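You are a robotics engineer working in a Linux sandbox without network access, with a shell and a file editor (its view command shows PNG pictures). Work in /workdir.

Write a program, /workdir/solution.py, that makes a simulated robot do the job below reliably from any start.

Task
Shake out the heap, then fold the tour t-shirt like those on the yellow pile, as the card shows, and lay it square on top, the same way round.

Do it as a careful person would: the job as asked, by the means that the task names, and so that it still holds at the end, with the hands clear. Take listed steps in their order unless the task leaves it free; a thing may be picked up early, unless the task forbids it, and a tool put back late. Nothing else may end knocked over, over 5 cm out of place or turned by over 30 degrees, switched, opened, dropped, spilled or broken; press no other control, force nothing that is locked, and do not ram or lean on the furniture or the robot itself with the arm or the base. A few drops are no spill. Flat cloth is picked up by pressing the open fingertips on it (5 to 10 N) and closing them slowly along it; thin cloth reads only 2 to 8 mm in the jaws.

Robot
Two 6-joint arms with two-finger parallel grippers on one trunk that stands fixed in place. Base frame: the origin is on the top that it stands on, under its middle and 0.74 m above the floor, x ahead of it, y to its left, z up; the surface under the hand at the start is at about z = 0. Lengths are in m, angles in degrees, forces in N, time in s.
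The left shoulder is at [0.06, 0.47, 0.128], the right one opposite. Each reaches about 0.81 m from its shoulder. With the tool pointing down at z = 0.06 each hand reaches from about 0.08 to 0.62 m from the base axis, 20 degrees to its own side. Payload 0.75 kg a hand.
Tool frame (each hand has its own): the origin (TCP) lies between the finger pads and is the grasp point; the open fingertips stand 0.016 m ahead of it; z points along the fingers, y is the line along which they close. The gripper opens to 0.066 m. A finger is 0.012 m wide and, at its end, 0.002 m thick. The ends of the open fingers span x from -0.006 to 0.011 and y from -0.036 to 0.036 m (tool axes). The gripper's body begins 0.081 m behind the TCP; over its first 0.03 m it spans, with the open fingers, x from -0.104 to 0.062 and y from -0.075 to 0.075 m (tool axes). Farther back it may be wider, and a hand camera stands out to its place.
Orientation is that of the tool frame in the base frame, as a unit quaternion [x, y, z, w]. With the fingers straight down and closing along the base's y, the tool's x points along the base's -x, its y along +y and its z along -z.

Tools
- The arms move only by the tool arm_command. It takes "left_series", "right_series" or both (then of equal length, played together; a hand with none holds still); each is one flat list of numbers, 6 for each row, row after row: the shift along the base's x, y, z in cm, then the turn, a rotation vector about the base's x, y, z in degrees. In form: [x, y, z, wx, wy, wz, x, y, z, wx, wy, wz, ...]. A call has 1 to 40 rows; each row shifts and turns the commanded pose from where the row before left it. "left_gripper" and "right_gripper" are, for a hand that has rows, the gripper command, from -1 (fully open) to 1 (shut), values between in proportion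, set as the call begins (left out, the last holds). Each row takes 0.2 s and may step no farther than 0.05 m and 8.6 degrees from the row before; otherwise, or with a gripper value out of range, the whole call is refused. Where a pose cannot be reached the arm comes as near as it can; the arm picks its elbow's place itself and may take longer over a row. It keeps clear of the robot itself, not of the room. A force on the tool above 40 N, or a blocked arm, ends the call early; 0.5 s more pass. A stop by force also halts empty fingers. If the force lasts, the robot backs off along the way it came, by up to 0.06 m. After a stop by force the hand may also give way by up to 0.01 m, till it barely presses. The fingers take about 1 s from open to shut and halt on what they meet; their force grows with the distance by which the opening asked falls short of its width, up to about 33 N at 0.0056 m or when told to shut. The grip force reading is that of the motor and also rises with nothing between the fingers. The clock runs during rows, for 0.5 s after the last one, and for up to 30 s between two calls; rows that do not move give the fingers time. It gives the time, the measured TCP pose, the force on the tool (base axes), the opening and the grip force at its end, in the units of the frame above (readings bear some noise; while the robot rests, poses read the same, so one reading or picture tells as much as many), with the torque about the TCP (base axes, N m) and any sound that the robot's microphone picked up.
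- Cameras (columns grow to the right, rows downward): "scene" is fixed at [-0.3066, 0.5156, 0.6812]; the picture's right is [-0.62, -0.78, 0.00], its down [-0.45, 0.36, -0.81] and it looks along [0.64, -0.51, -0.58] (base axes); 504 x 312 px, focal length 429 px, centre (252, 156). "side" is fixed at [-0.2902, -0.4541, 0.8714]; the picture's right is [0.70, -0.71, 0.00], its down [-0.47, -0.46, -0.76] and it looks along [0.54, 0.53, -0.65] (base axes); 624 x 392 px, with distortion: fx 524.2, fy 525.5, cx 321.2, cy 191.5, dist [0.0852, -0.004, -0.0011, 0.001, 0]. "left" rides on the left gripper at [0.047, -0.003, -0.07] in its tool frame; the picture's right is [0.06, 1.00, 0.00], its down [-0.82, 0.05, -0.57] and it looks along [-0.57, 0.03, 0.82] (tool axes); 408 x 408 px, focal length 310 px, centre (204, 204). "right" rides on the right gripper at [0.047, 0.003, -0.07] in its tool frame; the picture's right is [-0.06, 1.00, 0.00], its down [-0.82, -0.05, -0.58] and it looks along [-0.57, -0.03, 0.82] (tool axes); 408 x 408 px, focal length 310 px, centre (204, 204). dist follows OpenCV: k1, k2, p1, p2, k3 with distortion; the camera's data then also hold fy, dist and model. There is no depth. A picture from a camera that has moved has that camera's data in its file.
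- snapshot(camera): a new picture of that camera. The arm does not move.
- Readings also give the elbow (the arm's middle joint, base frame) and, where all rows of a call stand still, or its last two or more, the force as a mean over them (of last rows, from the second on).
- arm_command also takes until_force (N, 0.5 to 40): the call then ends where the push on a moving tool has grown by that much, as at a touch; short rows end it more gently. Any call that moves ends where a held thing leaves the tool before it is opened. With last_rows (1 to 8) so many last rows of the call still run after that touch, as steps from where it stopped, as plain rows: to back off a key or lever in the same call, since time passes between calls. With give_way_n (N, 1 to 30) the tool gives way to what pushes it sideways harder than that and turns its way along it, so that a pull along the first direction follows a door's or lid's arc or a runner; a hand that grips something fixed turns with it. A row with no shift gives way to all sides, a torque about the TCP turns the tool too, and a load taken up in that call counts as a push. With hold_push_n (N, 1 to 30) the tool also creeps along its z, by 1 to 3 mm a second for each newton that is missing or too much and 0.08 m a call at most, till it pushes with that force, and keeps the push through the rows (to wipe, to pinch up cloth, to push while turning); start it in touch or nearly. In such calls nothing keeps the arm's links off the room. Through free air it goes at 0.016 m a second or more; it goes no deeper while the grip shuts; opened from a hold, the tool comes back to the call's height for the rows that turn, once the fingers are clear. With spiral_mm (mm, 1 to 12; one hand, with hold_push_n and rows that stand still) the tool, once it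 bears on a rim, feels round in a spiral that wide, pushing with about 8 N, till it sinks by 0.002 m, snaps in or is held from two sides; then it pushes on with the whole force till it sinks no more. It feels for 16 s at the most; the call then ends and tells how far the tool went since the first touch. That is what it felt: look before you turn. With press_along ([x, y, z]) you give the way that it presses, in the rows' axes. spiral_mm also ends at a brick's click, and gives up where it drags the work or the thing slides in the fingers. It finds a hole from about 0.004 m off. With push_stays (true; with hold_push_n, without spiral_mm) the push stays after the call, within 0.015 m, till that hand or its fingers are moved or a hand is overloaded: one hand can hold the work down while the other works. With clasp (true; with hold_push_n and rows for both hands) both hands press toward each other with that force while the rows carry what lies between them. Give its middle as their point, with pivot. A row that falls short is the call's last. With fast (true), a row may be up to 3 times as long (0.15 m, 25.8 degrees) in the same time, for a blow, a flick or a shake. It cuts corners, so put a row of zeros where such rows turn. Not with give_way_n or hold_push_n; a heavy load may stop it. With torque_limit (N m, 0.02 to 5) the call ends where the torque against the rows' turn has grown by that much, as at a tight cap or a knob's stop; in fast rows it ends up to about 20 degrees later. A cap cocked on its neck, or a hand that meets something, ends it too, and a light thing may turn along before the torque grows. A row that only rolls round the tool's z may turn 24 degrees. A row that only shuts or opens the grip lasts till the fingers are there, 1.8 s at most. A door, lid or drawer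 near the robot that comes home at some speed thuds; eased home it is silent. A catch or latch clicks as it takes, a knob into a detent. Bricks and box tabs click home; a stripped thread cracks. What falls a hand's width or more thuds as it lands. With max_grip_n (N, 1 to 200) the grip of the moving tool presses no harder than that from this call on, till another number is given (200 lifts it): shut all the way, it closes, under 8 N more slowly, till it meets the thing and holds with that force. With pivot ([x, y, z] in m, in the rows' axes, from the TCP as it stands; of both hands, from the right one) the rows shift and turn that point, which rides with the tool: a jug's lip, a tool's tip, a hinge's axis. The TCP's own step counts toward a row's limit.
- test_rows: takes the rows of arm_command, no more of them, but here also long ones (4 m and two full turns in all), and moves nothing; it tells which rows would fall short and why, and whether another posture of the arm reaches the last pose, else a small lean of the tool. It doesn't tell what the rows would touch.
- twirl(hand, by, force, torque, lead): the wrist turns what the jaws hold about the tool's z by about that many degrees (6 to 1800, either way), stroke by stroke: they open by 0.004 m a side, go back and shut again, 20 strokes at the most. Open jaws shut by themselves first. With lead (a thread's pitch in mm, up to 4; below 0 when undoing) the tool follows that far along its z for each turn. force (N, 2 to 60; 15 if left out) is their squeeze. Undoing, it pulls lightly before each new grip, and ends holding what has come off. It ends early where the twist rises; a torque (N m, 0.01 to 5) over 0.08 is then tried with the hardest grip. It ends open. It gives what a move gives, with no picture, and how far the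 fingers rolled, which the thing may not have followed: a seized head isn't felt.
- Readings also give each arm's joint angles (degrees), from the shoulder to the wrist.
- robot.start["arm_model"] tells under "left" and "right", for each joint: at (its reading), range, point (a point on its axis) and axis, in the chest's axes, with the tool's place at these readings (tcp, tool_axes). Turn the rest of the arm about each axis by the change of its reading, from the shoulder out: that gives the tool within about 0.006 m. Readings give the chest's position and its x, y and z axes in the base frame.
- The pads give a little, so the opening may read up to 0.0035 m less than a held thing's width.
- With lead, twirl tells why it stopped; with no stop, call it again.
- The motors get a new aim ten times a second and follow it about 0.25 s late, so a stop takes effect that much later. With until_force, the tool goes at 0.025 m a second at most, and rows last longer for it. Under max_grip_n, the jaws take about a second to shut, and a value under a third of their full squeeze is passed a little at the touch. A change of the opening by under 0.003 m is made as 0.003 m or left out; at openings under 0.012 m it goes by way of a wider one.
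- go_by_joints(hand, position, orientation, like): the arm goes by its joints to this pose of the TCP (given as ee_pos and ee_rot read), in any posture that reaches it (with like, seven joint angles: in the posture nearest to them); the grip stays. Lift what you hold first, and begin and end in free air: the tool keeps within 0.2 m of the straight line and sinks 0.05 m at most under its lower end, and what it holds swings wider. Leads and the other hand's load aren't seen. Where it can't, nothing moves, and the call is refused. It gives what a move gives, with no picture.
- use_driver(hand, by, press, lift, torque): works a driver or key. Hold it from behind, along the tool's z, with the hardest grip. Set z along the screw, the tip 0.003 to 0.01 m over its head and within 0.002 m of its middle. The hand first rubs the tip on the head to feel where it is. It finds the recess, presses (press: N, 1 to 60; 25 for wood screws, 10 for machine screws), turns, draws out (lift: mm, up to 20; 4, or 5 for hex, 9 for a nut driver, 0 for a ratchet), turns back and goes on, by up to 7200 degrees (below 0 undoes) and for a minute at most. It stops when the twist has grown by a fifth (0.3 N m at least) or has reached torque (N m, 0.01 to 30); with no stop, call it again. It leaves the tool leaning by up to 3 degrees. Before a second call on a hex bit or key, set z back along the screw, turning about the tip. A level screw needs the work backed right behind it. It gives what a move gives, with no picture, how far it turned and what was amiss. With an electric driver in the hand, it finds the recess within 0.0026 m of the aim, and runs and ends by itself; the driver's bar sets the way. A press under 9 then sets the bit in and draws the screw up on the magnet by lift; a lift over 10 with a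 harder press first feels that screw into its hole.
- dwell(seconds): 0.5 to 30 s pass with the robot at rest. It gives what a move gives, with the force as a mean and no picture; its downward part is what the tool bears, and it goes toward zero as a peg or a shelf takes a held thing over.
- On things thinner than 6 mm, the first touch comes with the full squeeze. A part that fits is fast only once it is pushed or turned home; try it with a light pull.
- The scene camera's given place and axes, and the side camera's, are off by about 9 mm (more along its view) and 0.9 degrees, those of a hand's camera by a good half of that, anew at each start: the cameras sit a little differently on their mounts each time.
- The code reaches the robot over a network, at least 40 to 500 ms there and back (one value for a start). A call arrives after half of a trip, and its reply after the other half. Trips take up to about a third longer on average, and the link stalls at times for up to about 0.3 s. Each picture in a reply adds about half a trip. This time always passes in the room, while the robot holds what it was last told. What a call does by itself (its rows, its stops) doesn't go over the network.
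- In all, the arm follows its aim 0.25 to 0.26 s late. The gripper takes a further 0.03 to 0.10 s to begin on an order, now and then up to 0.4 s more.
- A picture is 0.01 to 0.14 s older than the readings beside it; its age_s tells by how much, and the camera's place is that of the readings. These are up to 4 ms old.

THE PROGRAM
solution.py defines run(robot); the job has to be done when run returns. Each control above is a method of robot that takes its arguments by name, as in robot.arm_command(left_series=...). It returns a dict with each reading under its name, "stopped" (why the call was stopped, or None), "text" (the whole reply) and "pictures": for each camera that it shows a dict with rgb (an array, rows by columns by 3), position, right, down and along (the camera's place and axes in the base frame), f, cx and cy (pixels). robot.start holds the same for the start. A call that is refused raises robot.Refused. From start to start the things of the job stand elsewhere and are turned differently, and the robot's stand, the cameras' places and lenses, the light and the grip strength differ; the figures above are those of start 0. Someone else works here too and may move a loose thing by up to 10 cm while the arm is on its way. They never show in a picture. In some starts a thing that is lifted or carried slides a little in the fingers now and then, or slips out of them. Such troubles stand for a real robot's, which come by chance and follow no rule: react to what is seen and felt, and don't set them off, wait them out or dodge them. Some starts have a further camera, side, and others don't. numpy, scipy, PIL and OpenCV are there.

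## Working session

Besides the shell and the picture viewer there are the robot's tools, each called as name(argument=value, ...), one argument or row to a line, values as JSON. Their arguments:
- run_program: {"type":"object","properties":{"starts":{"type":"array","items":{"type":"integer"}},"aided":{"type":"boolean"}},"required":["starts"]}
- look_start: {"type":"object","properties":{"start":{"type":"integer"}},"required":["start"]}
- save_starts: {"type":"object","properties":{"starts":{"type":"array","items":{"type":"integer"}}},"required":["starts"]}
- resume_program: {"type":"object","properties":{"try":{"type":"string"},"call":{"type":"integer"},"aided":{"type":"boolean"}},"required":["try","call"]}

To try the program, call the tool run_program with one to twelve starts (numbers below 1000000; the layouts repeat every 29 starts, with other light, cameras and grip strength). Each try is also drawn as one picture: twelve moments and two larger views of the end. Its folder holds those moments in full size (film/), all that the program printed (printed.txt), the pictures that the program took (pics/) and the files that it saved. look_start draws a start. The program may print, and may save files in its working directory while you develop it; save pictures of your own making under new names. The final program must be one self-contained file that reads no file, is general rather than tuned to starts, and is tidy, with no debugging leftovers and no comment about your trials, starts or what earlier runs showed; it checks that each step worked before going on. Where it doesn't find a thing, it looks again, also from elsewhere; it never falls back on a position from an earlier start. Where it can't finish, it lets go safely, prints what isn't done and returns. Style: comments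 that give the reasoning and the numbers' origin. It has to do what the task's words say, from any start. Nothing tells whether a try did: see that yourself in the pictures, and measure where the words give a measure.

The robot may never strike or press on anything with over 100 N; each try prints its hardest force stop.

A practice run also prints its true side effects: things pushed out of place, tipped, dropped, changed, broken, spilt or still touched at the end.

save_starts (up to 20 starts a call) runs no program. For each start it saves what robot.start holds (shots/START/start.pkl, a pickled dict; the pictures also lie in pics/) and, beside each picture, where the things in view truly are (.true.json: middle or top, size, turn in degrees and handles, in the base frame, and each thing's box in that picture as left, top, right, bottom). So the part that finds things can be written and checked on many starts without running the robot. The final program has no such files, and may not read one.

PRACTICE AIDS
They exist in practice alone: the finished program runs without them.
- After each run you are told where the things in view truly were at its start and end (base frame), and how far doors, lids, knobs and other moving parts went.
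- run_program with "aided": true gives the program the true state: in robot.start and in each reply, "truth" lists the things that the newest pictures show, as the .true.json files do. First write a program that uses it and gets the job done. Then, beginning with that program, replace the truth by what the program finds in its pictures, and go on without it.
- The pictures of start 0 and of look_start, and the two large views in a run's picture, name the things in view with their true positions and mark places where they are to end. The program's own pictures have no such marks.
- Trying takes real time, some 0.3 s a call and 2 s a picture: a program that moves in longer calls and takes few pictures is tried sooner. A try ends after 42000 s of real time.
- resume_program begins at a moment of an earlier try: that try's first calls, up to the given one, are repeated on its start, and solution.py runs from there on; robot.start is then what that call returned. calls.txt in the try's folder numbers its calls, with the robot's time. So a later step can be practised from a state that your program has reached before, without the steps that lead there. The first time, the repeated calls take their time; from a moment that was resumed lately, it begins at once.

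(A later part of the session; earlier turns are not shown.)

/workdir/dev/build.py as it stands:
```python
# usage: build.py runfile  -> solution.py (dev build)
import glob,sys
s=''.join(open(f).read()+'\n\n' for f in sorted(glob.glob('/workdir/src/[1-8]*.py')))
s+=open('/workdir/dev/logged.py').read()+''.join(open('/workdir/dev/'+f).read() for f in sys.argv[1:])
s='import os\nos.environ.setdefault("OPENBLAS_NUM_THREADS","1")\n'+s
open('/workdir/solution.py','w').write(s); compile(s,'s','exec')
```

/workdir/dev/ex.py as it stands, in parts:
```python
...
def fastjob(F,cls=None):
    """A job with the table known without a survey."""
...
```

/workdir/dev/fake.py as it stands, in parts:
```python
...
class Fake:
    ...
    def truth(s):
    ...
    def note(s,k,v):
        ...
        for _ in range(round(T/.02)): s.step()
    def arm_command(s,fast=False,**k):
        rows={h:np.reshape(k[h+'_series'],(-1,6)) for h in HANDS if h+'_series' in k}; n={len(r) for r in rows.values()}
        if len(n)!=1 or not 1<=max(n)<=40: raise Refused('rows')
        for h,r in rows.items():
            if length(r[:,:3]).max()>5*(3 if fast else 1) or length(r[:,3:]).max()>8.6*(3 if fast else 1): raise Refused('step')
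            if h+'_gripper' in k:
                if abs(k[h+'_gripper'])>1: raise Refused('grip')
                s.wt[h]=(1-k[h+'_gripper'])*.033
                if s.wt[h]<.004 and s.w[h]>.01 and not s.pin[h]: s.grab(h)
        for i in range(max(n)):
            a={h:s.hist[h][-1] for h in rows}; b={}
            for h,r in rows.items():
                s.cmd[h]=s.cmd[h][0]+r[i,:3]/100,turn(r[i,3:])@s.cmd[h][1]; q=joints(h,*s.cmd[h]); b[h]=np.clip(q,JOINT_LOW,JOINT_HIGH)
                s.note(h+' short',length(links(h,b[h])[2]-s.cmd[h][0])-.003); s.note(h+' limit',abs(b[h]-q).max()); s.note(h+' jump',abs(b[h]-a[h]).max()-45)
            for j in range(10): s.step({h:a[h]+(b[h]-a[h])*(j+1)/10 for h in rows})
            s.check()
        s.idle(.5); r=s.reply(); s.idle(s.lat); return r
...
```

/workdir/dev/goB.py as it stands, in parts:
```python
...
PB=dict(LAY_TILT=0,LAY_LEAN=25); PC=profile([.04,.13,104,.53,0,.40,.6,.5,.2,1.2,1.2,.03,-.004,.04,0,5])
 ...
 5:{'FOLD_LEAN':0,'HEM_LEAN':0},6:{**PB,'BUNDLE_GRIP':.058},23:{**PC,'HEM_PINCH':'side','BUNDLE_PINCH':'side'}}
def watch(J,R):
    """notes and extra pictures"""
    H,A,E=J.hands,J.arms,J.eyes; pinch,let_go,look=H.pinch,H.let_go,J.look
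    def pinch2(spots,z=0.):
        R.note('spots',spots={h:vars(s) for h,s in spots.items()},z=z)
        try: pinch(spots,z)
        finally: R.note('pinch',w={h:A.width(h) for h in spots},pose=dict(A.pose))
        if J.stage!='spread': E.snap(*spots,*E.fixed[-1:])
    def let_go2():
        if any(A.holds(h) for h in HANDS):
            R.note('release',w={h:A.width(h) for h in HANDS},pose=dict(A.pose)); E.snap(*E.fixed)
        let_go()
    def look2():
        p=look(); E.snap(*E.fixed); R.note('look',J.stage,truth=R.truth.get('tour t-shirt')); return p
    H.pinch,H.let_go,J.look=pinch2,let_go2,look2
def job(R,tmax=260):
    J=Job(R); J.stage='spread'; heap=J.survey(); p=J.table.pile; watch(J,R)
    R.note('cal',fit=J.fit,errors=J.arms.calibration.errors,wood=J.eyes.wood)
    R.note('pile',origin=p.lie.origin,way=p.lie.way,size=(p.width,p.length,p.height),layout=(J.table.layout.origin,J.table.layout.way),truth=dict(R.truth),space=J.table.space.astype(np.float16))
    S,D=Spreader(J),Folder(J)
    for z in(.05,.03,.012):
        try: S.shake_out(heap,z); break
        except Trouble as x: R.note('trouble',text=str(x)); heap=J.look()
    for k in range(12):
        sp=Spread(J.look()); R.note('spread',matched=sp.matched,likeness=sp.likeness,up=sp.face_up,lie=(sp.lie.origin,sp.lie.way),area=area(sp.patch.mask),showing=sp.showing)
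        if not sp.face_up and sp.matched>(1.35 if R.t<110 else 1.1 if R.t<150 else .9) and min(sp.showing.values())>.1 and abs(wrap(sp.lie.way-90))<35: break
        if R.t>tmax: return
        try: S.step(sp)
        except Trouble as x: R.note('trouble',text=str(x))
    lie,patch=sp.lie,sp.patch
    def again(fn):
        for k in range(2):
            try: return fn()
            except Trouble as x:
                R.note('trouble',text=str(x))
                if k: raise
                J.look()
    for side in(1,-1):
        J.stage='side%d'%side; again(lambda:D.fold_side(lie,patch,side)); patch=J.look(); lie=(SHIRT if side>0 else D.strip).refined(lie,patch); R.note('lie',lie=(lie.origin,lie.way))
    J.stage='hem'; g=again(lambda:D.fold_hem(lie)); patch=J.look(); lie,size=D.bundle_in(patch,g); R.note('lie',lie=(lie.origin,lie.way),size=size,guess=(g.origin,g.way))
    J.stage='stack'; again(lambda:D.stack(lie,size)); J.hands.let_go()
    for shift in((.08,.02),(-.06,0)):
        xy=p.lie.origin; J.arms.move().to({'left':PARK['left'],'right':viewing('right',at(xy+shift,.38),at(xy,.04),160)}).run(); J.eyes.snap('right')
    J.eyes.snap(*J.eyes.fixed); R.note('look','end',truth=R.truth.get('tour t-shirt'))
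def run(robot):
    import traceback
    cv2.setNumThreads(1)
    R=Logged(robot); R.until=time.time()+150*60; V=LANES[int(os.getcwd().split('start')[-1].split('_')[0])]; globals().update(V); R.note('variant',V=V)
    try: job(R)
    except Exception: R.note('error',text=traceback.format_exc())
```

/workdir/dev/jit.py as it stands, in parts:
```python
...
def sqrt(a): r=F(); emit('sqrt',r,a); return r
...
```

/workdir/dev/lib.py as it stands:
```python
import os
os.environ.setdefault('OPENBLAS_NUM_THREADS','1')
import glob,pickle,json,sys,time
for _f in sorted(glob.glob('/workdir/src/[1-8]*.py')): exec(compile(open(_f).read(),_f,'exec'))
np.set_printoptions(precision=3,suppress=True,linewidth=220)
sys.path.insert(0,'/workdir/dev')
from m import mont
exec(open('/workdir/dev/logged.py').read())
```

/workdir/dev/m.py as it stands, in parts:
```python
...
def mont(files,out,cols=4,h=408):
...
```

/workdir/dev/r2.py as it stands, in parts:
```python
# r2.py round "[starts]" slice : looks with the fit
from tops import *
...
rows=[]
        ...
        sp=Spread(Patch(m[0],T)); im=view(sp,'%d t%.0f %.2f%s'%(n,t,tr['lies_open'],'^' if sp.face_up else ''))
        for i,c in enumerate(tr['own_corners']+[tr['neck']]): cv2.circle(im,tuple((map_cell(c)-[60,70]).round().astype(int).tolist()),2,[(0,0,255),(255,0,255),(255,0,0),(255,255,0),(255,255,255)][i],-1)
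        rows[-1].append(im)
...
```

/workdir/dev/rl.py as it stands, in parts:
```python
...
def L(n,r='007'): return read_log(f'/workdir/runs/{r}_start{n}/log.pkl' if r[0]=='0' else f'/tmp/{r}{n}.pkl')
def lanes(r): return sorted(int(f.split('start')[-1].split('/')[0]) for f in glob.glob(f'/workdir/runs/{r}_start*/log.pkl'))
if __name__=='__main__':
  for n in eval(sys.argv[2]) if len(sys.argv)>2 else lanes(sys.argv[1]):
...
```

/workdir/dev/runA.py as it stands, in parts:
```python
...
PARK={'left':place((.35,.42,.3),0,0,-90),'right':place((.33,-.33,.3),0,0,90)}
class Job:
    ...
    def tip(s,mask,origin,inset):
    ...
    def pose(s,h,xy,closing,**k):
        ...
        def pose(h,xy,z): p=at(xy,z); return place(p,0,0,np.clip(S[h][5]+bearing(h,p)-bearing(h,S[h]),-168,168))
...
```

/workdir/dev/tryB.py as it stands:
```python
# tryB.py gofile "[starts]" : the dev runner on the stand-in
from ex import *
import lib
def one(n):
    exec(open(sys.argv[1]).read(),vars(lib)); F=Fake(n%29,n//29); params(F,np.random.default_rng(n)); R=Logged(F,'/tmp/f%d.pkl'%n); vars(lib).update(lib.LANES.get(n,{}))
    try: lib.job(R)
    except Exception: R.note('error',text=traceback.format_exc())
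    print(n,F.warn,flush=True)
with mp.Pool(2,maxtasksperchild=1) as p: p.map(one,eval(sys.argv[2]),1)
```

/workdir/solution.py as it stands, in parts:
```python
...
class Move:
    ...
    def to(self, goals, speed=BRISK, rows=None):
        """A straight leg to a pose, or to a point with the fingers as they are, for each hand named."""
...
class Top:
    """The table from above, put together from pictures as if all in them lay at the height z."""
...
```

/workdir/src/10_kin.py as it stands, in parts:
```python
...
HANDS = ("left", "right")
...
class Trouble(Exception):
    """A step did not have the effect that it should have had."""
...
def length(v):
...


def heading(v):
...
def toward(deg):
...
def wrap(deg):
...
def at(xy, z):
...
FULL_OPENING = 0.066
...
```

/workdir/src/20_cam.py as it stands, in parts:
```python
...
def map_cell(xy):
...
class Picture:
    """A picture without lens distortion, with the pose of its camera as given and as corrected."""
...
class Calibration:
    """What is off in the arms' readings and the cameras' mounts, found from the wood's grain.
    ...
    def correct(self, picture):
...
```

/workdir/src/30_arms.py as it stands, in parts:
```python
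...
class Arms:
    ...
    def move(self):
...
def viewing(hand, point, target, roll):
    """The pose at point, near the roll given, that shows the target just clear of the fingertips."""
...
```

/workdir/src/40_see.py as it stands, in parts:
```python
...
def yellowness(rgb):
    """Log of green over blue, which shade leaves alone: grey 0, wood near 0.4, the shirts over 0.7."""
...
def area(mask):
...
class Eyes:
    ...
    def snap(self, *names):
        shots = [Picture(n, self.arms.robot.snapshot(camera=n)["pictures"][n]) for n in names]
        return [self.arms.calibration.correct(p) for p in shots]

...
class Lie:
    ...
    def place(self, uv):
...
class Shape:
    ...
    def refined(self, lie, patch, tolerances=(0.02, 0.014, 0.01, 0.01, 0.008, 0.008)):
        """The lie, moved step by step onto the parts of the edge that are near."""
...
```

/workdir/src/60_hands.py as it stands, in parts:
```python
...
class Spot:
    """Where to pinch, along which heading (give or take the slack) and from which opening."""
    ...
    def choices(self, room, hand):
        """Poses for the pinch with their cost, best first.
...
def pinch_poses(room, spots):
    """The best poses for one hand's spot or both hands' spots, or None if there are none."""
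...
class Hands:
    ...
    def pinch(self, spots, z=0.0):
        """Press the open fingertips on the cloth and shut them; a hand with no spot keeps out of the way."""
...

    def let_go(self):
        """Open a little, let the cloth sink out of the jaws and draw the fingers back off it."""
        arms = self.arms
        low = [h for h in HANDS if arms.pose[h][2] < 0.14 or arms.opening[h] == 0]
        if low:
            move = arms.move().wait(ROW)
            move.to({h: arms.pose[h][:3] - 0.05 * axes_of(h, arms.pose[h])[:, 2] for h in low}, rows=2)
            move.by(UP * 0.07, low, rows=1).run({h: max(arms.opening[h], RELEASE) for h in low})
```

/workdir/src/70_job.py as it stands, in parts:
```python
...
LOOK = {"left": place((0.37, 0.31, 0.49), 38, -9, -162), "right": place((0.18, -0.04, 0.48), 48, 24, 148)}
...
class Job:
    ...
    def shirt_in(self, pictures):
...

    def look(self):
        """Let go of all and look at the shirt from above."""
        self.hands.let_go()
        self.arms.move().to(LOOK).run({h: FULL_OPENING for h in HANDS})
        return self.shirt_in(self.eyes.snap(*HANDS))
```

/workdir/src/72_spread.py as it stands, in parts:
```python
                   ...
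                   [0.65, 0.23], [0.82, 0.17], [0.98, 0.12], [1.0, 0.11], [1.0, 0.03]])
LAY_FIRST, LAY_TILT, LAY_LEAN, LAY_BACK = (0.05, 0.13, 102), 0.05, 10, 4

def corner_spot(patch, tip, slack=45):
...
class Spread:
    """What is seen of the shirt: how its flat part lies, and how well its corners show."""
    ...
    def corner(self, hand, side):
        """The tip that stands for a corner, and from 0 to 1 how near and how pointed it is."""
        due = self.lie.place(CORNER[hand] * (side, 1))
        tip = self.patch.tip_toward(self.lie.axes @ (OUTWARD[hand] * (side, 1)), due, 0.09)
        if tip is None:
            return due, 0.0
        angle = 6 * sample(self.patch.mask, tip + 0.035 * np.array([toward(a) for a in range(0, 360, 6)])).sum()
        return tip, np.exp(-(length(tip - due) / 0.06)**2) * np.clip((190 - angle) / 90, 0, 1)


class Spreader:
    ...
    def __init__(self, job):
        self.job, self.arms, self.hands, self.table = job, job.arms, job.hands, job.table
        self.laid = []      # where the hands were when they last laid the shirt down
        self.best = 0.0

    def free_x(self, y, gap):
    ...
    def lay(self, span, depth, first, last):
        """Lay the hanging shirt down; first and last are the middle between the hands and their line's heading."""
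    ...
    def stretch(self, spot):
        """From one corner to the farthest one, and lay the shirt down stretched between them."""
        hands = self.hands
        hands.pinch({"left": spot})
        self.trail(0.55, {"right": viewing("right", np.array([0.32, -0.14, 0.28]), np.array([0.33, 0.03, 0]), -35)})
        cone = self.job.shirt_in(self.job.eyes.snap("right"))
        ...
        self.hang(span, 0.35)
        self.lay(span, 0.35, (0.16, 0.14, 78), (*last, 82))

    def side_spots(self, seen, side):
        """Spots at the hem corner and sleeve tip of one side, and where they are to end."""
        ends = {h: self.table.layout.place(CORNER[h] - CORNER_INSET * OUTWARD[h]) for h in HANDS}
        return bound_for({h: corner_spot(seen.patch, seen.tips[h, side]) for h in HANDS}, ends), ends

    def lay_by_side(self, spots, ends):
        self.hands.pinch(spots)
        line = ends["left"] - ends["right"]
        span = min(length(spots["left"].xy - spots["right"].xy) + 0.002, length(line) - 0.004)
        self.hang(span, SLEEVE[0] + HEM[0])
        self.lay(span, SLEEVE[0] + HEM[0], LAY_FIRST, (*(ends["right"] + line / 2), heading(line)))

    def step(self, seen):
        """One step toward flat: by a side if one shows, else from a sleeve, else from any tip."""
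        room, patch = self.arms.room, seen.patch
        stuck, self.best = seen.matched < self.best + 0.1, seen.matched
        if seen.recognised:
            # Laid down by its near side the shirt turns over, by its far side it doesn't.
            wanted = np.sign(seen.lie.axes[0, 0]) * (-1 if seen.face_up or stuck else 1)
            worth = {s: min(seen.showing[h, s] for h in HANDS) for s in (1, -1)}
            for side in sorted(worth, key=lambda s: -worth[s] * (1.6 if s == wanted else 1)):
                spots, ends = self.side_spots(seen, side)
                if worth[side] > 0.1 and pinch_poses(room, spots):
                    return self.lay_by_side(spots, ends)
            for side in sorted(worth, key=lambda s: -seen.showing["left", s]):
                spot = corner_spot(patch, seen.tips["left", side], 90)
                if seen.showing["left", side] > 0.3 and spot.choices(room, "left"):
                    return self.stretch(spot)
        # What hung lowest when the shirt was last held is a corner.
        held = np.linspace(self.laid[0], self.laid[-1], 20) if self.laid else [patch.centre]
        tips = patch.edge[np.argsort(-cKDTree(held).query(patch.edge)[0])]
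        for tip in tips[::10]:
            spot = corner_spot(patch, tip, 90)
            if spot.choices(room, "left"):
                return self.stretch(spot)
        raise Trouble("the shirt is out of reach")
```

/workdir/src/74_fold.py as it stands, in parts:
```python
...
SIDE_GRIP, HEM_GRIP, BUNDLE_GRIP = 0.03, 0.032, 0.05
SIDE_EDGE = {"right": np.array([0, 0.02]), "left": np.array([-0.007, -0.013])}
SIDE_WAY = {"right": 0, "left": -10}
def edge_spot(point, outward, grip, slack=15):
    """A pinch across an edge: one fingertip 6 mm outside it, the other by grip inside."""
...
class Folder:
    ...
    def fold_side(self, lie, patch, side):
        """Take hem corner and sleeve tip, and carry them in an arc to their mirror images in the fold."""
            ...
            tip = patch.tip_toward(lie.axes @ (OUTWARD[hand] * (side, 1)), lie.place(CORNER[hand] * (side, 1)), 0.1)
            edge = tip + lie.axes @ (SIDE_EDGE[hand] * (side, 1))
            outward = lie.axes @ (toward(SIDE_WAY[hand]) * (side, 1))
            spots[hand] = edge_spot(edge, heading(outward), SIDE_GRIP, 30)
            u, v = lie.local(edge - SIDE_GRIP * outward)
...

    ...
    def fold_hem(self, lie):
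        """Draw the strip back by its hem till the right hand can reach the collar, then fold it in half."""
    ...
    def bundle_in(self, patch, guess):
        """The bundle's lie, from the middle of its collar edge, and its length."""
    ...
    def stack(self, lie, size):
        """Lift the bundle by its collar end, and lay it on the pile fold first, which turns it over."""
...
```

View /workdir/view/a.jpg

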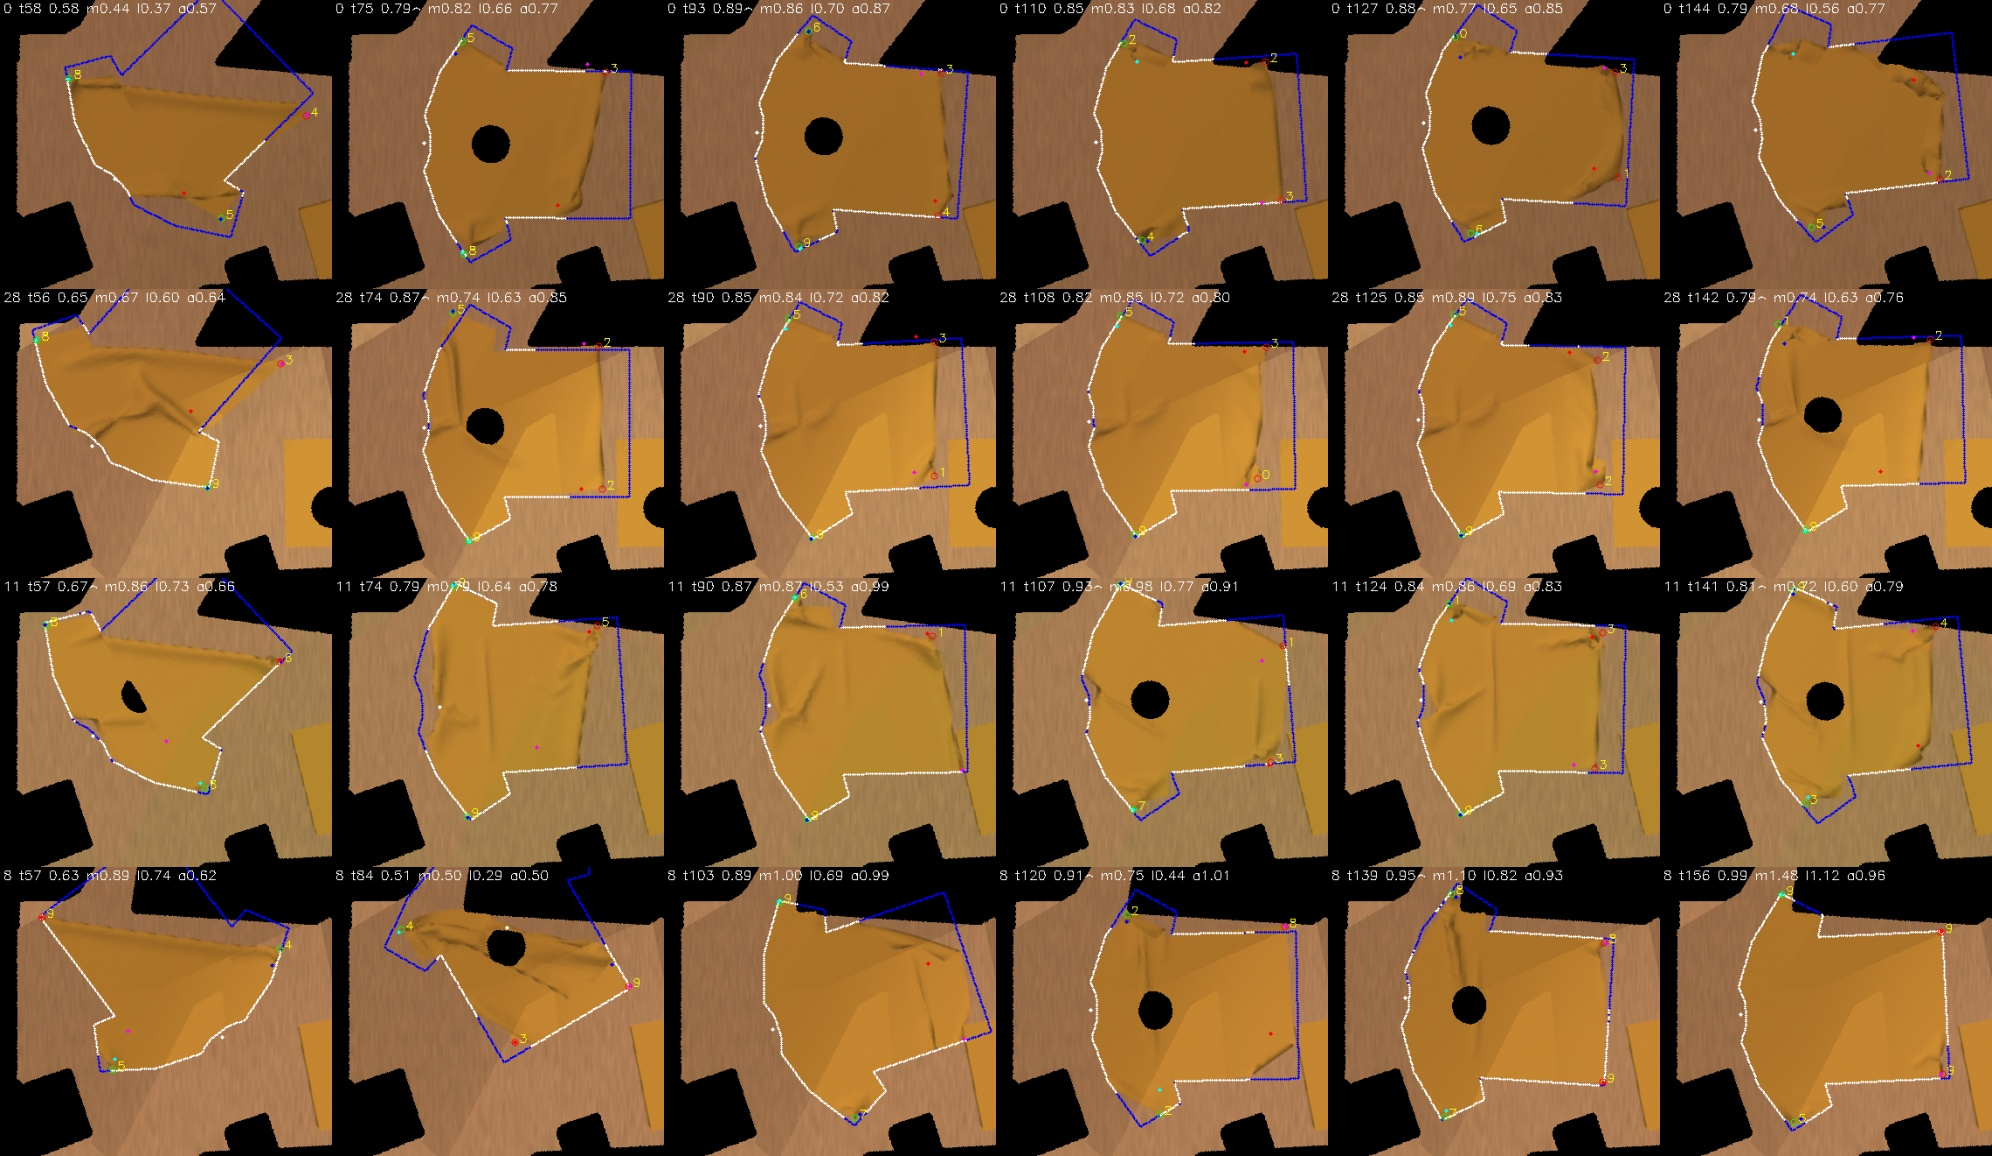

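```bash
cd /workdir; python3 - <<'E'
p='src/72_spread.py'; s=open(p).read()
i=s.index('    def step(self, seen):'); j=s.index('        # What hung lowest')
s=s[:i]+'''    def step(self, seen):
        """One step toward flat: by a side if one shows, else from a sleeve, else from any tip."""
        room, patch = self.arms.room, seen.patch
        gains = [seen.matched - m for m in self.progress]
        self.progress.append(seen.matched)
        if seen.recognised and not (len(gains) > 2 and gains[-3] < 0.1):
            # Laid down by its near side the shirt turns over, by its far side it doesn't.
            stuck = gains and gains[-1] < 0.1
            wanted = np.sign(seen.lie.axes[0, 0]) * (-1 if seen.face_up or stuck else 1)
            worth = {s: seen.showing["right", s] * np.sqrt(seen.showing["left", s]) for s in (1, -1)}
            for side in sorted(worth, key=lambda s: -worth[s] * (1.4 if s == wanted else 1)):
                spots, ends = self.side_spots(seen, side)
                # A fold along the hem stays if it is pinched; only a hem corner in its place will do.
                if worth[side] > (0.45 if gains else 0.1) and pinch_poses(room, spots):
                    self.hands.pinch(spots)
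                    return self.lay_by_side(ends)
        if seen.recognised:
            for side in sorted((1, -1), key=lambda s: -seen.showing["left", s]):
                spot = corner_spot(patch, seen.tips["left", side], 90)
                if seen.showing["left", side] > 0.3 and spot.choices(room, "left"):
                    return self.stretch(spot)
'''+s[j:]
s=s.replace("        self.best = 0.0\n","        self.progress = []      # how much of the outline matched, step by step, since the last fresh start\n")
s=s.replace('''    def lay_by_side(self, spots, ends):
        self.hands.pinch(spots)
        line = ends["left"] - ends["right"]
        span = min(length(spots["left"].xy - spots["right"].xy) + 0.002, length(line) - 0.004)
''','''    def lay_by_side(self, ends):
        line, held = ends["left"] - ends["right"], self.hands.held
        span = min(length(held["left"] - held["right"]) + SIDE_PULL, length(line) + SIDE_PULL - 0.006)
''')
s=s.replace('''        self.lay(span, 0.35, (0.16, 0.14, 78), (*last, 82))
''','''        self.lay(span, 0.35, (0.16, 0.14, 78), (*last, 82))
        self.progress = []
        if KEEP:
            self.take_other_sleeve()

    def take_other_sleeve(self):
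        """If the right hand has a hem corner, it keeps it, and the left takes the sleeve of that side."""
        seen = Spread(self.job.look(["left"]))
        for side in (1, -1):
            spots, ends = self.side_spots(seen, side)
            near = length(seen.lie.place(HEM * (side, 1)) - self.arms.pose["right"][:2]) < 0.09
            if seen.recognised and near and seen.showing["left", side] > 0.2 and spots["left"].choices(self.arms.room, "left"):
                self.progress.append(seen.matched)
                self.hands.pinch({"left": spots["left"]})
                return self.lay_by_side(ends)
''')
s=s.replace("LAY_FIRST, LAY_TILT","KEEP, SIDE_PULL = True, 0.002\nLAY_FIRST, LAY_TILT",1)
open(p,'w').write(s)
p='src/60_hands.py'; s=open(p).read()
s=s.replace("def let_go(self):","def let_go(self, hands=HANDS):").replace("low = [h for h in HANDS if arms.pose","low = [h for h in hands if arms.pose")
open(p,'w').write(s)
p='src/70_job.py'; s=open(p).read()
i=s.index('    def look(self):')
s=s[:i]+'''    def look(self, hands=HANDS):
        """Let go with these hands and look at the shirt from above."""
        self.hands.let_go(hands)
        self.arms.move().to({h: LOOK[h] for h in hands}).run({h: FULL_OPENING for h in hands})
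        return self.shirt_in(self.eyes.snap(*hands, *([] if len(hands) == 2 else self.eyes.fixed)))
'''
open(p,'w').write(s)
p='dev/goB.py'; s=open(p).read()
s=s.replace("def let_go2():","def let_go2(hs=HANDS):").replace("        let_go()\n","        let_go(hs)\n").replace("def look2():\n        p=look(); E.snap(*E.fixed);","def look2(hs=HANDS):\n        p=look(hs); E.snap(*E.fixed*(len(hs)-1));")
s=s.replace("if not sp.face_up and sp.matched>(1.35 if R.t<110 else 1.1 if R.t<150 else .9) and min(sp.showing.values())>.1 and abs(wrap(sp.lie.way-90))<35: break\n        if R.t>tmax: return",
"if not sp.face_up and R.truth['tour t-shirt']['lies_open']>(.95 if R.t<100 else .9 if R.t<140 else .82) and sp.matched>.7 and min(sp.showing.values())>.05 and abs(wrap(sp.lie.way-90))<35: break\n        if R.t>tmax: return")
s=s.replace("tmax=260","tmax=230").replace("range(12):\n        sp","range(99):\n        sp")
open(p,'w').write(s)
E
cd dev; time python3 tryB.py goB.py "[0,28,11,8]"; python3 rl.py f "[0,28,11,8]";python3 r2.py f "[0,28,11,8]" "slice(1,7)"
```

```text
28 {'overstretch': (0.035, 98.0)}
0 {'overstretch': (0.012, 137.3)}
11 {'overstretch': (0.04, 140.4)}
8 {}
== 0 wall 1 min sim 148: cal(0,0.00) 19:P[l19.8] L[ 0.32] m0.40 35:P[l2.0] 46:P[r2.0] L[ 0.57] L[ 0.60] m0.49 68:P[l2.0 r2.0] L[ 0.83] m0.92^ 85:P[l2.0] 96:P[r2.0] L[ 0.45] L[ 0.51] m0.54 117:P[l2.0 r2.0] L[ 0.88] m0.89 134:P[l2.0 r2.0] L[ 0.99] m1.46 147:P[l66.0 r66.0] T(the cloth is out of reach) L[side1 0.99] 148:P[l66.0 r66.0] T(the cloth is out of reach)   File "<string>", line 15, in pinch2|  File "/workdir/src/60_hands.py", line 61, in pinch|    raise Trouble("the cloth is out of reach")|lib.Trouble: the cloth is out of reach
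== 28 wall 1 min sim 109: cal(0,0.00) 18:P[l19.8] L[ 0.21] m0.24 34:P[l2.0] 45:P[r2.0] L[ 0.64] 60:P[l2.0] L[ 0.89] m0.91^ 78:P[l2.0 r2.0] L[ 0.97] m1.20^ 95:P[l2.0 r2.0] L[ 0.96] m1.04 107:P[l66.0 r66.0] T(the cloth is out of reach) L[side1 0.96] 109:P[l66.0 r66.0] T(the cloth is out of reach)   File "<string>", line 15, in pinch2|  File "/workdir/src/60_hands.py", line 61, in pinch|    raise Trouble("the cloth is out of reach")|lib.Trouble: the cloth is out of reach
== 11 wall 1 min sim 167: cal(0,0.00) 19:P[l19.8] L[ 0.33] m0.31 35:P[l2.0] 46:P[r2.0] L[ 0.64] 61:P[l2.0] L[ 0.91] m0.89 78:P[l2.0 r2.0] L[ 0.88] m0.62^ 95:P[l2.0] 106:P[r2.0] L[ 0.60] 121:P[l2.0] L[ 0.86] m0.83 137:P[l2.0 r2.0] L[ 0.82] m0.77^ 154:P[l2.0 r2.0] L[ 0.95] m1.28 166:P[l66.0 r66.0] T(the cloth is out of reach) L[side1 0.95] 167:P[l66.0 r66.0] T(the cloth is out of reach)   File "<string>", line 15, in pinch2|  File "/workdir/src/60_hands.py", line 61, in pinch|    raise Trouble("the cloth is out of reach")|lib.Trouble: the cloth is out of reach
== 8 wall 2 min sim 234: cal(0,0.00) 19:P[l19.8] L[ 0.43] m0.29 35:P[l2.0] 45:P[r2.0] L[ 0.62] L[ 0.63] m0.89 66:P[l2.0] 78:P[r2.0] L[ 0.47] 93:P[l2.0] L[ 0.77] m0.72^ 110:P[l2.0] 121:P[r2.0] L[ 0.58] L[ 0.58] m0.48 142:P[l2.0] 153:P[r2.0] L[ 0.68] L[ 0.69] m0.42 174:P[l2.0] 185:P[r2.0] L[ 0.55] L[ 0.56] m0.54 206:P[l2.0] 217:P[r2.0] L[ 0.51] L[ 0.51] m0.49^
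real	2m33.944s
user	4m0.670s
sys	0m1.147s
```

View /workdir/view/a.jpg

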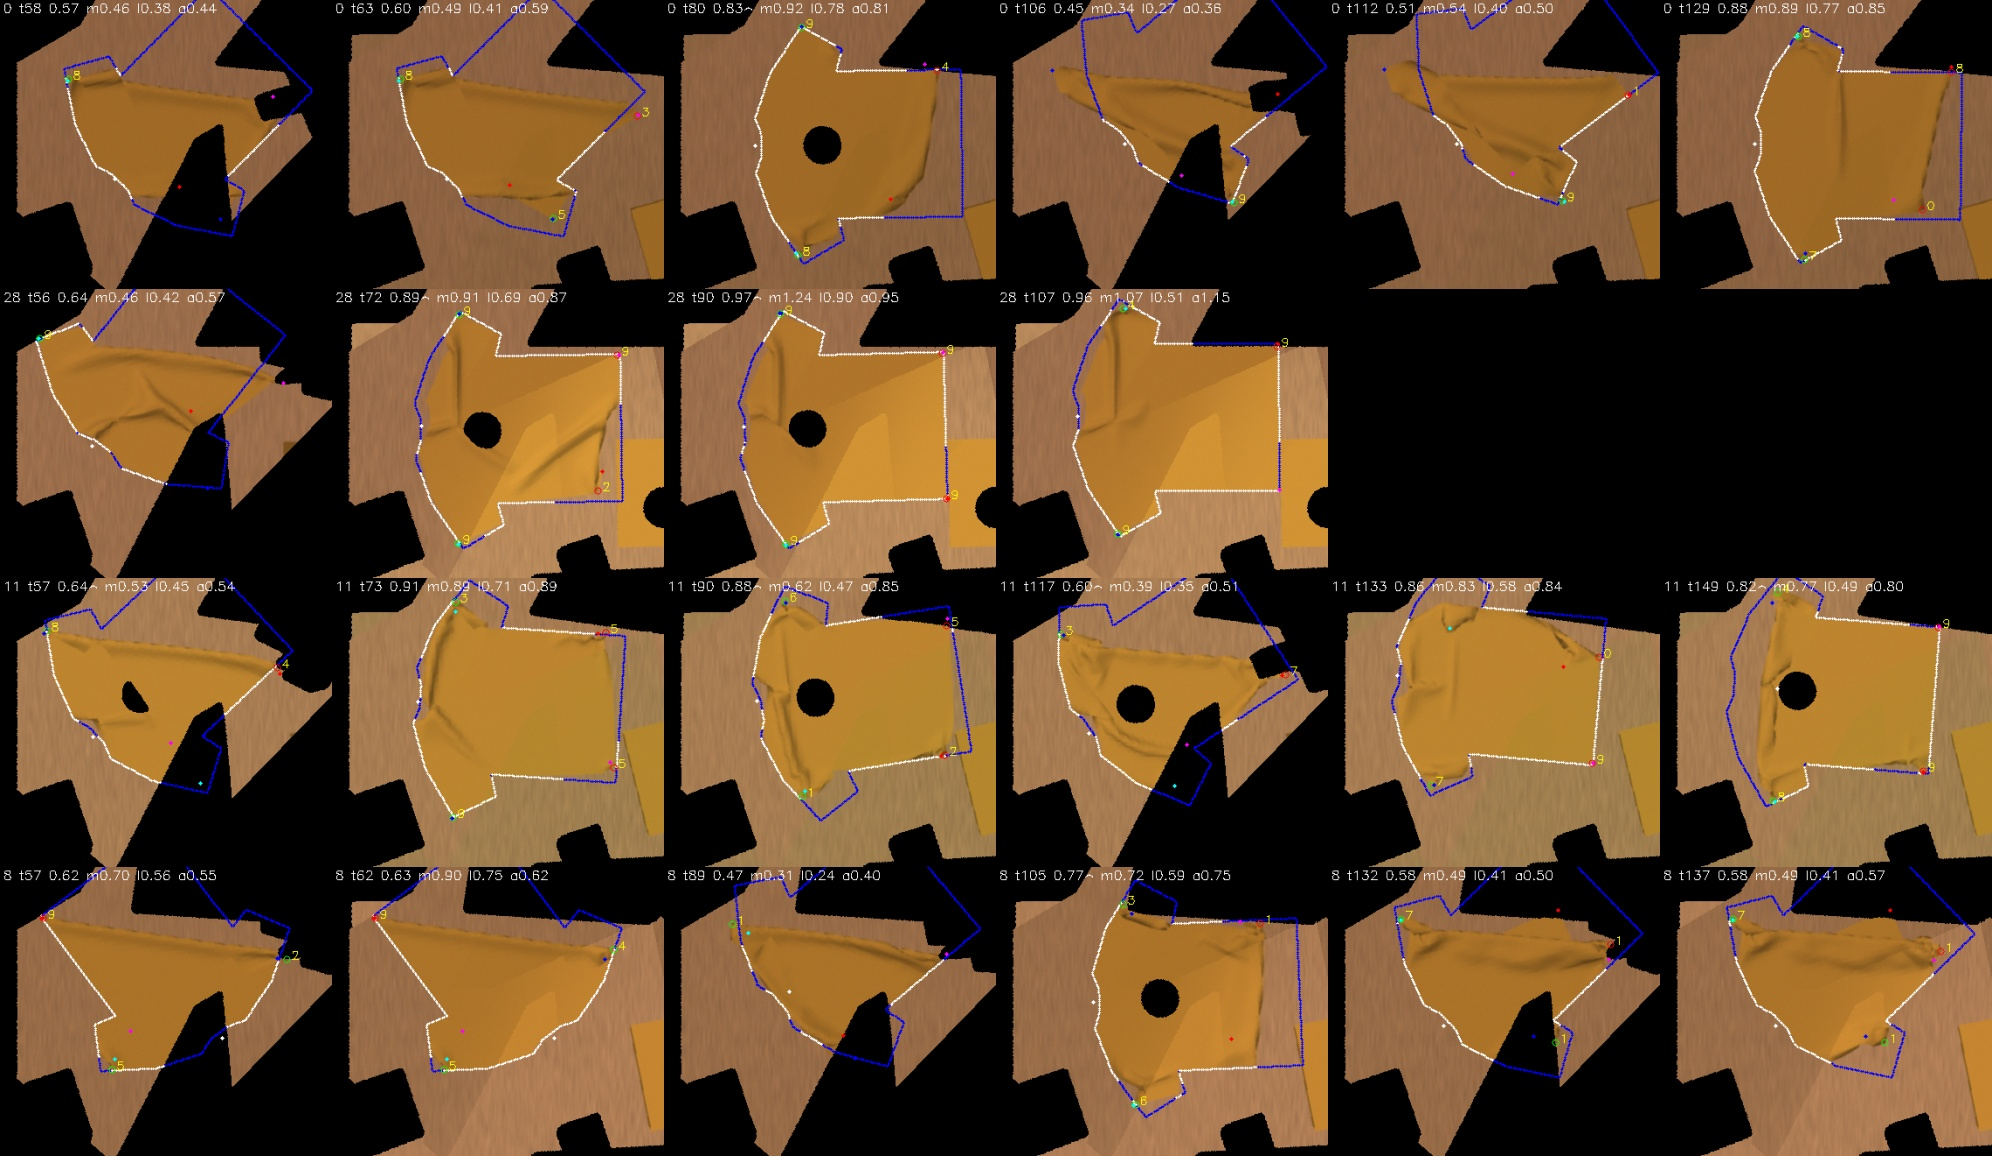

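```bash
cd /workdir; python3 - <<'E'
p='src/74_fold.py'; s=open(p).read()
s=s.replace('"right": np.array([0, 0.02])','"right": np.array([0, 0.015])')
s=s.replace('''            edge = tip + lie.axes''','''            if tip is None:
                raise Trouble("a corner of the shirt does not show")
            edge = tip + lie.axes''')
s=s.replace("edge_spot(edge, heading(outward), SIDE_GRIP, 30)","edge_spot(edge, heading(outward), SIDE_GRIP, 90)")
open(p,'w').write(s)
p='dev/goB.py'; s=open(p).read()
i=s.index("    for k in range(99):"); j=s.index("def run(robot):")
s=s[:i]+'''    def again(fn):
        for k in range(2):
            try: return fn()
            except Trouble as x:
                if k: raise
                R.note('trouble',text=str(x)); J.look()
    def fold(lie,patch):
        for side in(1,-1):
            J.stage='side%d'%side; again(lambda:D.fold_side(lie,patch,side)); patch=J.look(); lie=(SHIRT if side>0 else D.strip).refined(lie,patch); R.note('lie',lie=(lie.origin,lie.way))
        J.stage='hem'; g=again(lambda:D.fold_hem(lie)); patch=J.look(); lie,size=D.bundle_in(patch,g); R.note('lie',lie=(lie.origin,lie.way),size=size,guess=(g.origin,g.way))
        J.stage='stack'; again(lambda:D.stack(lie,size)); J.hands.let_go()
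        for shift in((.08,.02),(-.06,0)):
            xy=p.lie.origin; J.arms.move().to({'left':PARK['left'],'right':viewing('right',at(xy+shift,.38),at(xy,.04),160)}).run(); J.eyes.snap('right')
        J.eyes.snap(*J.eyes.fixed); R.note('look','end',truth=R.truth.get('tour t-shirt'))
    failed=False
    for k in range(30):
        J.stage='spread'; sp=Spread(J.look()); R.note('spread',matched=sp.matched,likeness=sp.likeness,up=sp.face_up,lie=(sp.lie.origin,sp.lie.way),area=area(sp.patch.mask),showing=sp.showing)
        ok=not failed and not sp.face_up and R.truth['tour t-shirt']['lies_open']>(.94 if R.t<100 else .88 if R.t<140 else .8) and sp.matched>.65 and min(sp.showing.values())>.05 and abs(wrap(sp.lie.way-90))<35
        if R.t>tmax and not ok: return
        try:
            if ok: failed=True; return fold(sp.lie,sp.patch)
            failed=False; S.step(sp)
        except Trouble as x: R.note('trouble',text=str(x))
'''+s[j:]
i=s.index("LANES="); j=s.index("def watch")
s=s[:i]+'''NK={'KEEP':False}
LANES={0:{},28:{**PB,**NK,'HEM_PINCH':'side','BUNDLE_PINCH':'side'},21:{**PC,'FOLD_LEAN':45,'HEM_LEAN':45},
 11:{**NK,'HEM_PINCH':'corner','BUNDLE_PINCH':'corner','FOLD_LEAN':15},8:{**PB,'SIDE_GRIP':.02,'HEM_GRIP':.022,'HEM_LEAN':45},18:{**PC,**NK,'BUNDLE_GRIP':.04},
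 3:{'SIDE_PULL':.012,'FOLD_LEAN':45,'HEM_LEAN':45,'BUNDLE_PINCH':'side'},1:{**PB,**NK,'SIDE_PULL':.012},2:{**PC,'SIDE_PULL':.012,'SIDE_GRIP':.02,'HEM_GRIP':.022},
 5:{**NK,'FOLD_LEAN':0,'HEM_LEAN':0},6:{**PB,'BUNDLE_GRIP':.058},23:{**PC,**NK,'HEM_PINCH':'side','BUNDLE_PINCH':'side'}}
'''+s[j:]
s=s.replace("tmax=230","tmax=200")
open(p,'w').write(s)
E
cd dev; time python3 tryB.py goB.py "[28,18]"; python3 rl.py f "[28,18]"; cd ..; python3 dev/build.py goB.py
```

```text
18 {'overstretch': (0.034, 87.8), 'left card': (0.001, 99.7)}
28 {'overstretch': (0.007, 48.7)}
== 28 wall 1 min sim 203: cal(0,0.00) 18:P[l19.8] L[ 0.21] m0.24 34:P[l2.0] 45:P[r2.0] L[ 0.65] m0.67 62:P[l2.0 r2.0] L[ 0.82] m0.81^ 78:P[l2.0] 89:P[r2.0] L[ 0.59] m0.84^ 106:P[l2.0 r2.0] L[ 0.91] m0.93 124:P[l2.0 r2.0] L[side1 0.71] 137:P[l2.0 r2.0] L[side- 0.48] 145:P[l66.0 r66.0] T(the cloth is out of reach) L[hem 0.48] 147:P[l66.0 r66.0] T(the cloth is out of reach) L[ 0.48] m0.35 153:P[l2.0] 164:P[r2.0] L[ 0.53] m0.36 180:P[l2.0] 191:P[r2.0] L[ 0.50] m0.34
== 18 wall 1 min sim 200: cal(0,0.00) 19:P[l19.8] L[ 0.23] m0.26 35:P[l2.0] 46:P[r2.0] L[ 0.69] m0.99^ 65:P[l2.0 r2.0] L[ 0.91] m1.11 82:P[l2.0 r2.0] L[ 0.85] m0.97^ 100:P[l2.0] 111:P[r2.0] L[ 0.63] m0.75^ 130:P[l2.0 r2.0] L[ 0.92] m0.98 148:P[l2.0 r2.0] L[side1 0.69] 161:P[l2.0 r2.0] L[side- 0.50] 168:P[l66.0 r66.0] T(the cloth is out of reach) L[hem 0.50] 170:P[l66.0 r66.0] T(the cloth is out of reach) L[ 0.50] m0.50 177:P[l2.0] 187:P[r2.0] L[ 0.59] m0.56^
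real	1m14.645s
user	2m12.028s
sys	0m0.708s
```

```bash
cd /workdir/dev; cat > d2.py <<'E'
from ex import *
from rl import L
for n in(28,18):
    G=L(n,'f'); sp=[e[4]['spots'] for e in G if e[0]=='note' and e[3][0]=='spots' and len(e[4]['spots'])==2 and abs(e[4]['spots']['left']['xy'][1]-e[4]['spots']['right']['xy'][1])<.1][0]
    F=Fake(n,flat=((.27,-.05),90,1)); J=fastjob(F); print(n,sp,J.table.layout.origin,J.table.layout.way)
    for h in HANDS:
        s=Spot(sp[h]['xy'],sp[h]['closing'],sp[h]['opening'],sp[h]['slack']); print(h,[(round(c),p[3:].round().tolist()) for c,p in s.choices(J.arms.room,h)][:12])
E
python3 d2.py
```

```text
28 {'left': {'xy': array([ 0.248, -0.082]), 'closing': np.float64(182.1647622523236), 'opening': 0.041999999999999996, 'slack': 30, 'unroll': 0.0}, 'right': {'xy': array([ 0.397, -0.076]), 'closing': np.float64(2.164762252323598), 'opening': 0.041999999999999996, 'slack': 30, 'unroll': 0.0}} [ 0.315 -0.045] 90
left []
right [(4, [0.0, 0.0, -43.0]), (8, [-4.0, -4.0, -42.0]), (8, [4.0, 4.0, -43.0]), (13, [-9.0, -8.0, -42.0]), (13, [9.0, 8.0, -43.0]), (14, [-0.0, -0.0, 137.0]), (17, [-13.0, -12.0, -42.0]), (17, [13.0, 12.0, -43.0]), (18, [0.0, 0.0, -28.0]), (18, [4.0, 4.0, 137.0]), (18, [-4.0, -4.0, 137.0]), (21, [0.0, 0.0, -57.0])]
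18 {'left': {'xy': array([ 0.269, -0.11 ]), 'closing': np.float64(278.74094616272464), 'opening': 0.038, 'slack': 30, 'unroll': 0.0}, 'right': {'xy': array([ 0.399, -0.09 ]), 'closing': np.float64(278.74094616272464), 'opening': 0.038, 'slack': 30, 'unroll': 0.0}} [ 0.315 -0.06 ] 94
left []
right [(4, [0.0, -0.0, 39.0]), (8, [-5.0, 4.0, 39.0]), (8, [5.0, -4.0, 40.0]), (12, [-9.0, 8.0, 39.0]), (12, [9.0, -8.0, 40.0]), (14, [-0.0, 0.0, -140.0]), (17, [14.0, -12.0, 40.0]), (17, [0.0, -0.0, 24.0]), (18, [5.0, -4.0, -140.0]), (18, [-5.0, 4.0, -140.0]), (20, [0.0, -0.0, 54.0]), (21, [18.0, -15.0, 40.0])]
```

```bash
cd /workdir/dev; cat > r3.py <<'E'
# r3.py round "[starts]" : fold stages with lies and spots
from rl import *
def stages(n,r):
    G=L(n,r); C=Calibration(['left','right','scene','side']); out=[]; P=[]
    for k,t,w,a,rep in G:
        if k=='note' and a[0]=='cal': C.errors=rep['errors']; wood=rep['wood']
        if k=='arm_command': P=[]
        if k=='snapshot': P.append(C.correct(Picture(a['camera'],rep['pictures'][a['camera']])))
        if k=='note' and a[0]=='look': out.append(dict(stage=a[1],t=t,P=list(P),tr=rep.get('truth'),wood=wood))
        if k=='note' and a[0] in('spread','lie') and out: out[-1]['lie']=Lie(*rep['lie']); out[-1]['rep']=rep
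        if k=='note' and a[0]=='spots' and out: out[-1].setdefault('spots',rep['spots'])
    return out
def draw(n,s,z=.005,k=1):
    T=Top([(p,yellowness(p.rgb)-s['wood'][p.name]) for p in s['P'] if p.name in HANDS],z); im=cv2.resize(T.rgb[...,::-1].clip(0,255).astype(np.uint8),None,fx=k,fy=k,interpolation=cv2.INTER_CUBIC); q=lambda p:tuple(((map_cell(p)+.5)*k-.5).round().astype(int).tolist())
    if 'lie' in s: cv2.line(im,q(s['lie'].place((-.1,0))),q(s['lie'].place((.1,0))),(255,255,255)); cv2.line(im,q(s['lie'].origin),q(s['lie'].place((0,.472 if s['stage']!='hem' else -.23))),(255,255,255))
    for sp in s.get('spots',{}).values(): d=toward(sp['closing'])*sp['opening']/2; cv2.line(im,q(sp['xy']-d),q(sp['xy']+d),(0,200,0),2)
    if s['tr'] and 'own_corners' in s['tr']:
        for i,c in enumerate(s['tr']['own_corners']+[s['tr']['neck']]): cv2.circle(im,q(c),2,[(0,0,255),(255,0,255),(255,0,0),(255,255,0),(255,255,255)][i],-1)
    im=(im[70*k:400*k,90*k:470*k] if s['stage']!='end' else im[220*k:430*k,350*k:592*k]).copy(); cv2.putText(im,'%d %s t%.0f'%(n,s['stage'],s['t']),(3,14),0,.5,(255,255,255),1); return im
if __name__=='__main__':
    rows=[]
    for n in eval(sys.argv[2]):
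        S=stages(n,sys.argv[1]); i=[j for j,s in enumerate(S) if s['stage']!='spread']
        if i: rows.append([draw(n,s,.045 if s['stage']=='end' else .005) for s in S[i[0]-1:][:6]])
    k=max(map(len,rows)); mont([i for r in rows for i in (r+[r[0]*0]*k)[:k]],'/workdir/view/a.jpg',k,min(330,int(2000/k*330/380)))
E
python3 r3.py f "[28,18]"
```

```text
(no output)
```

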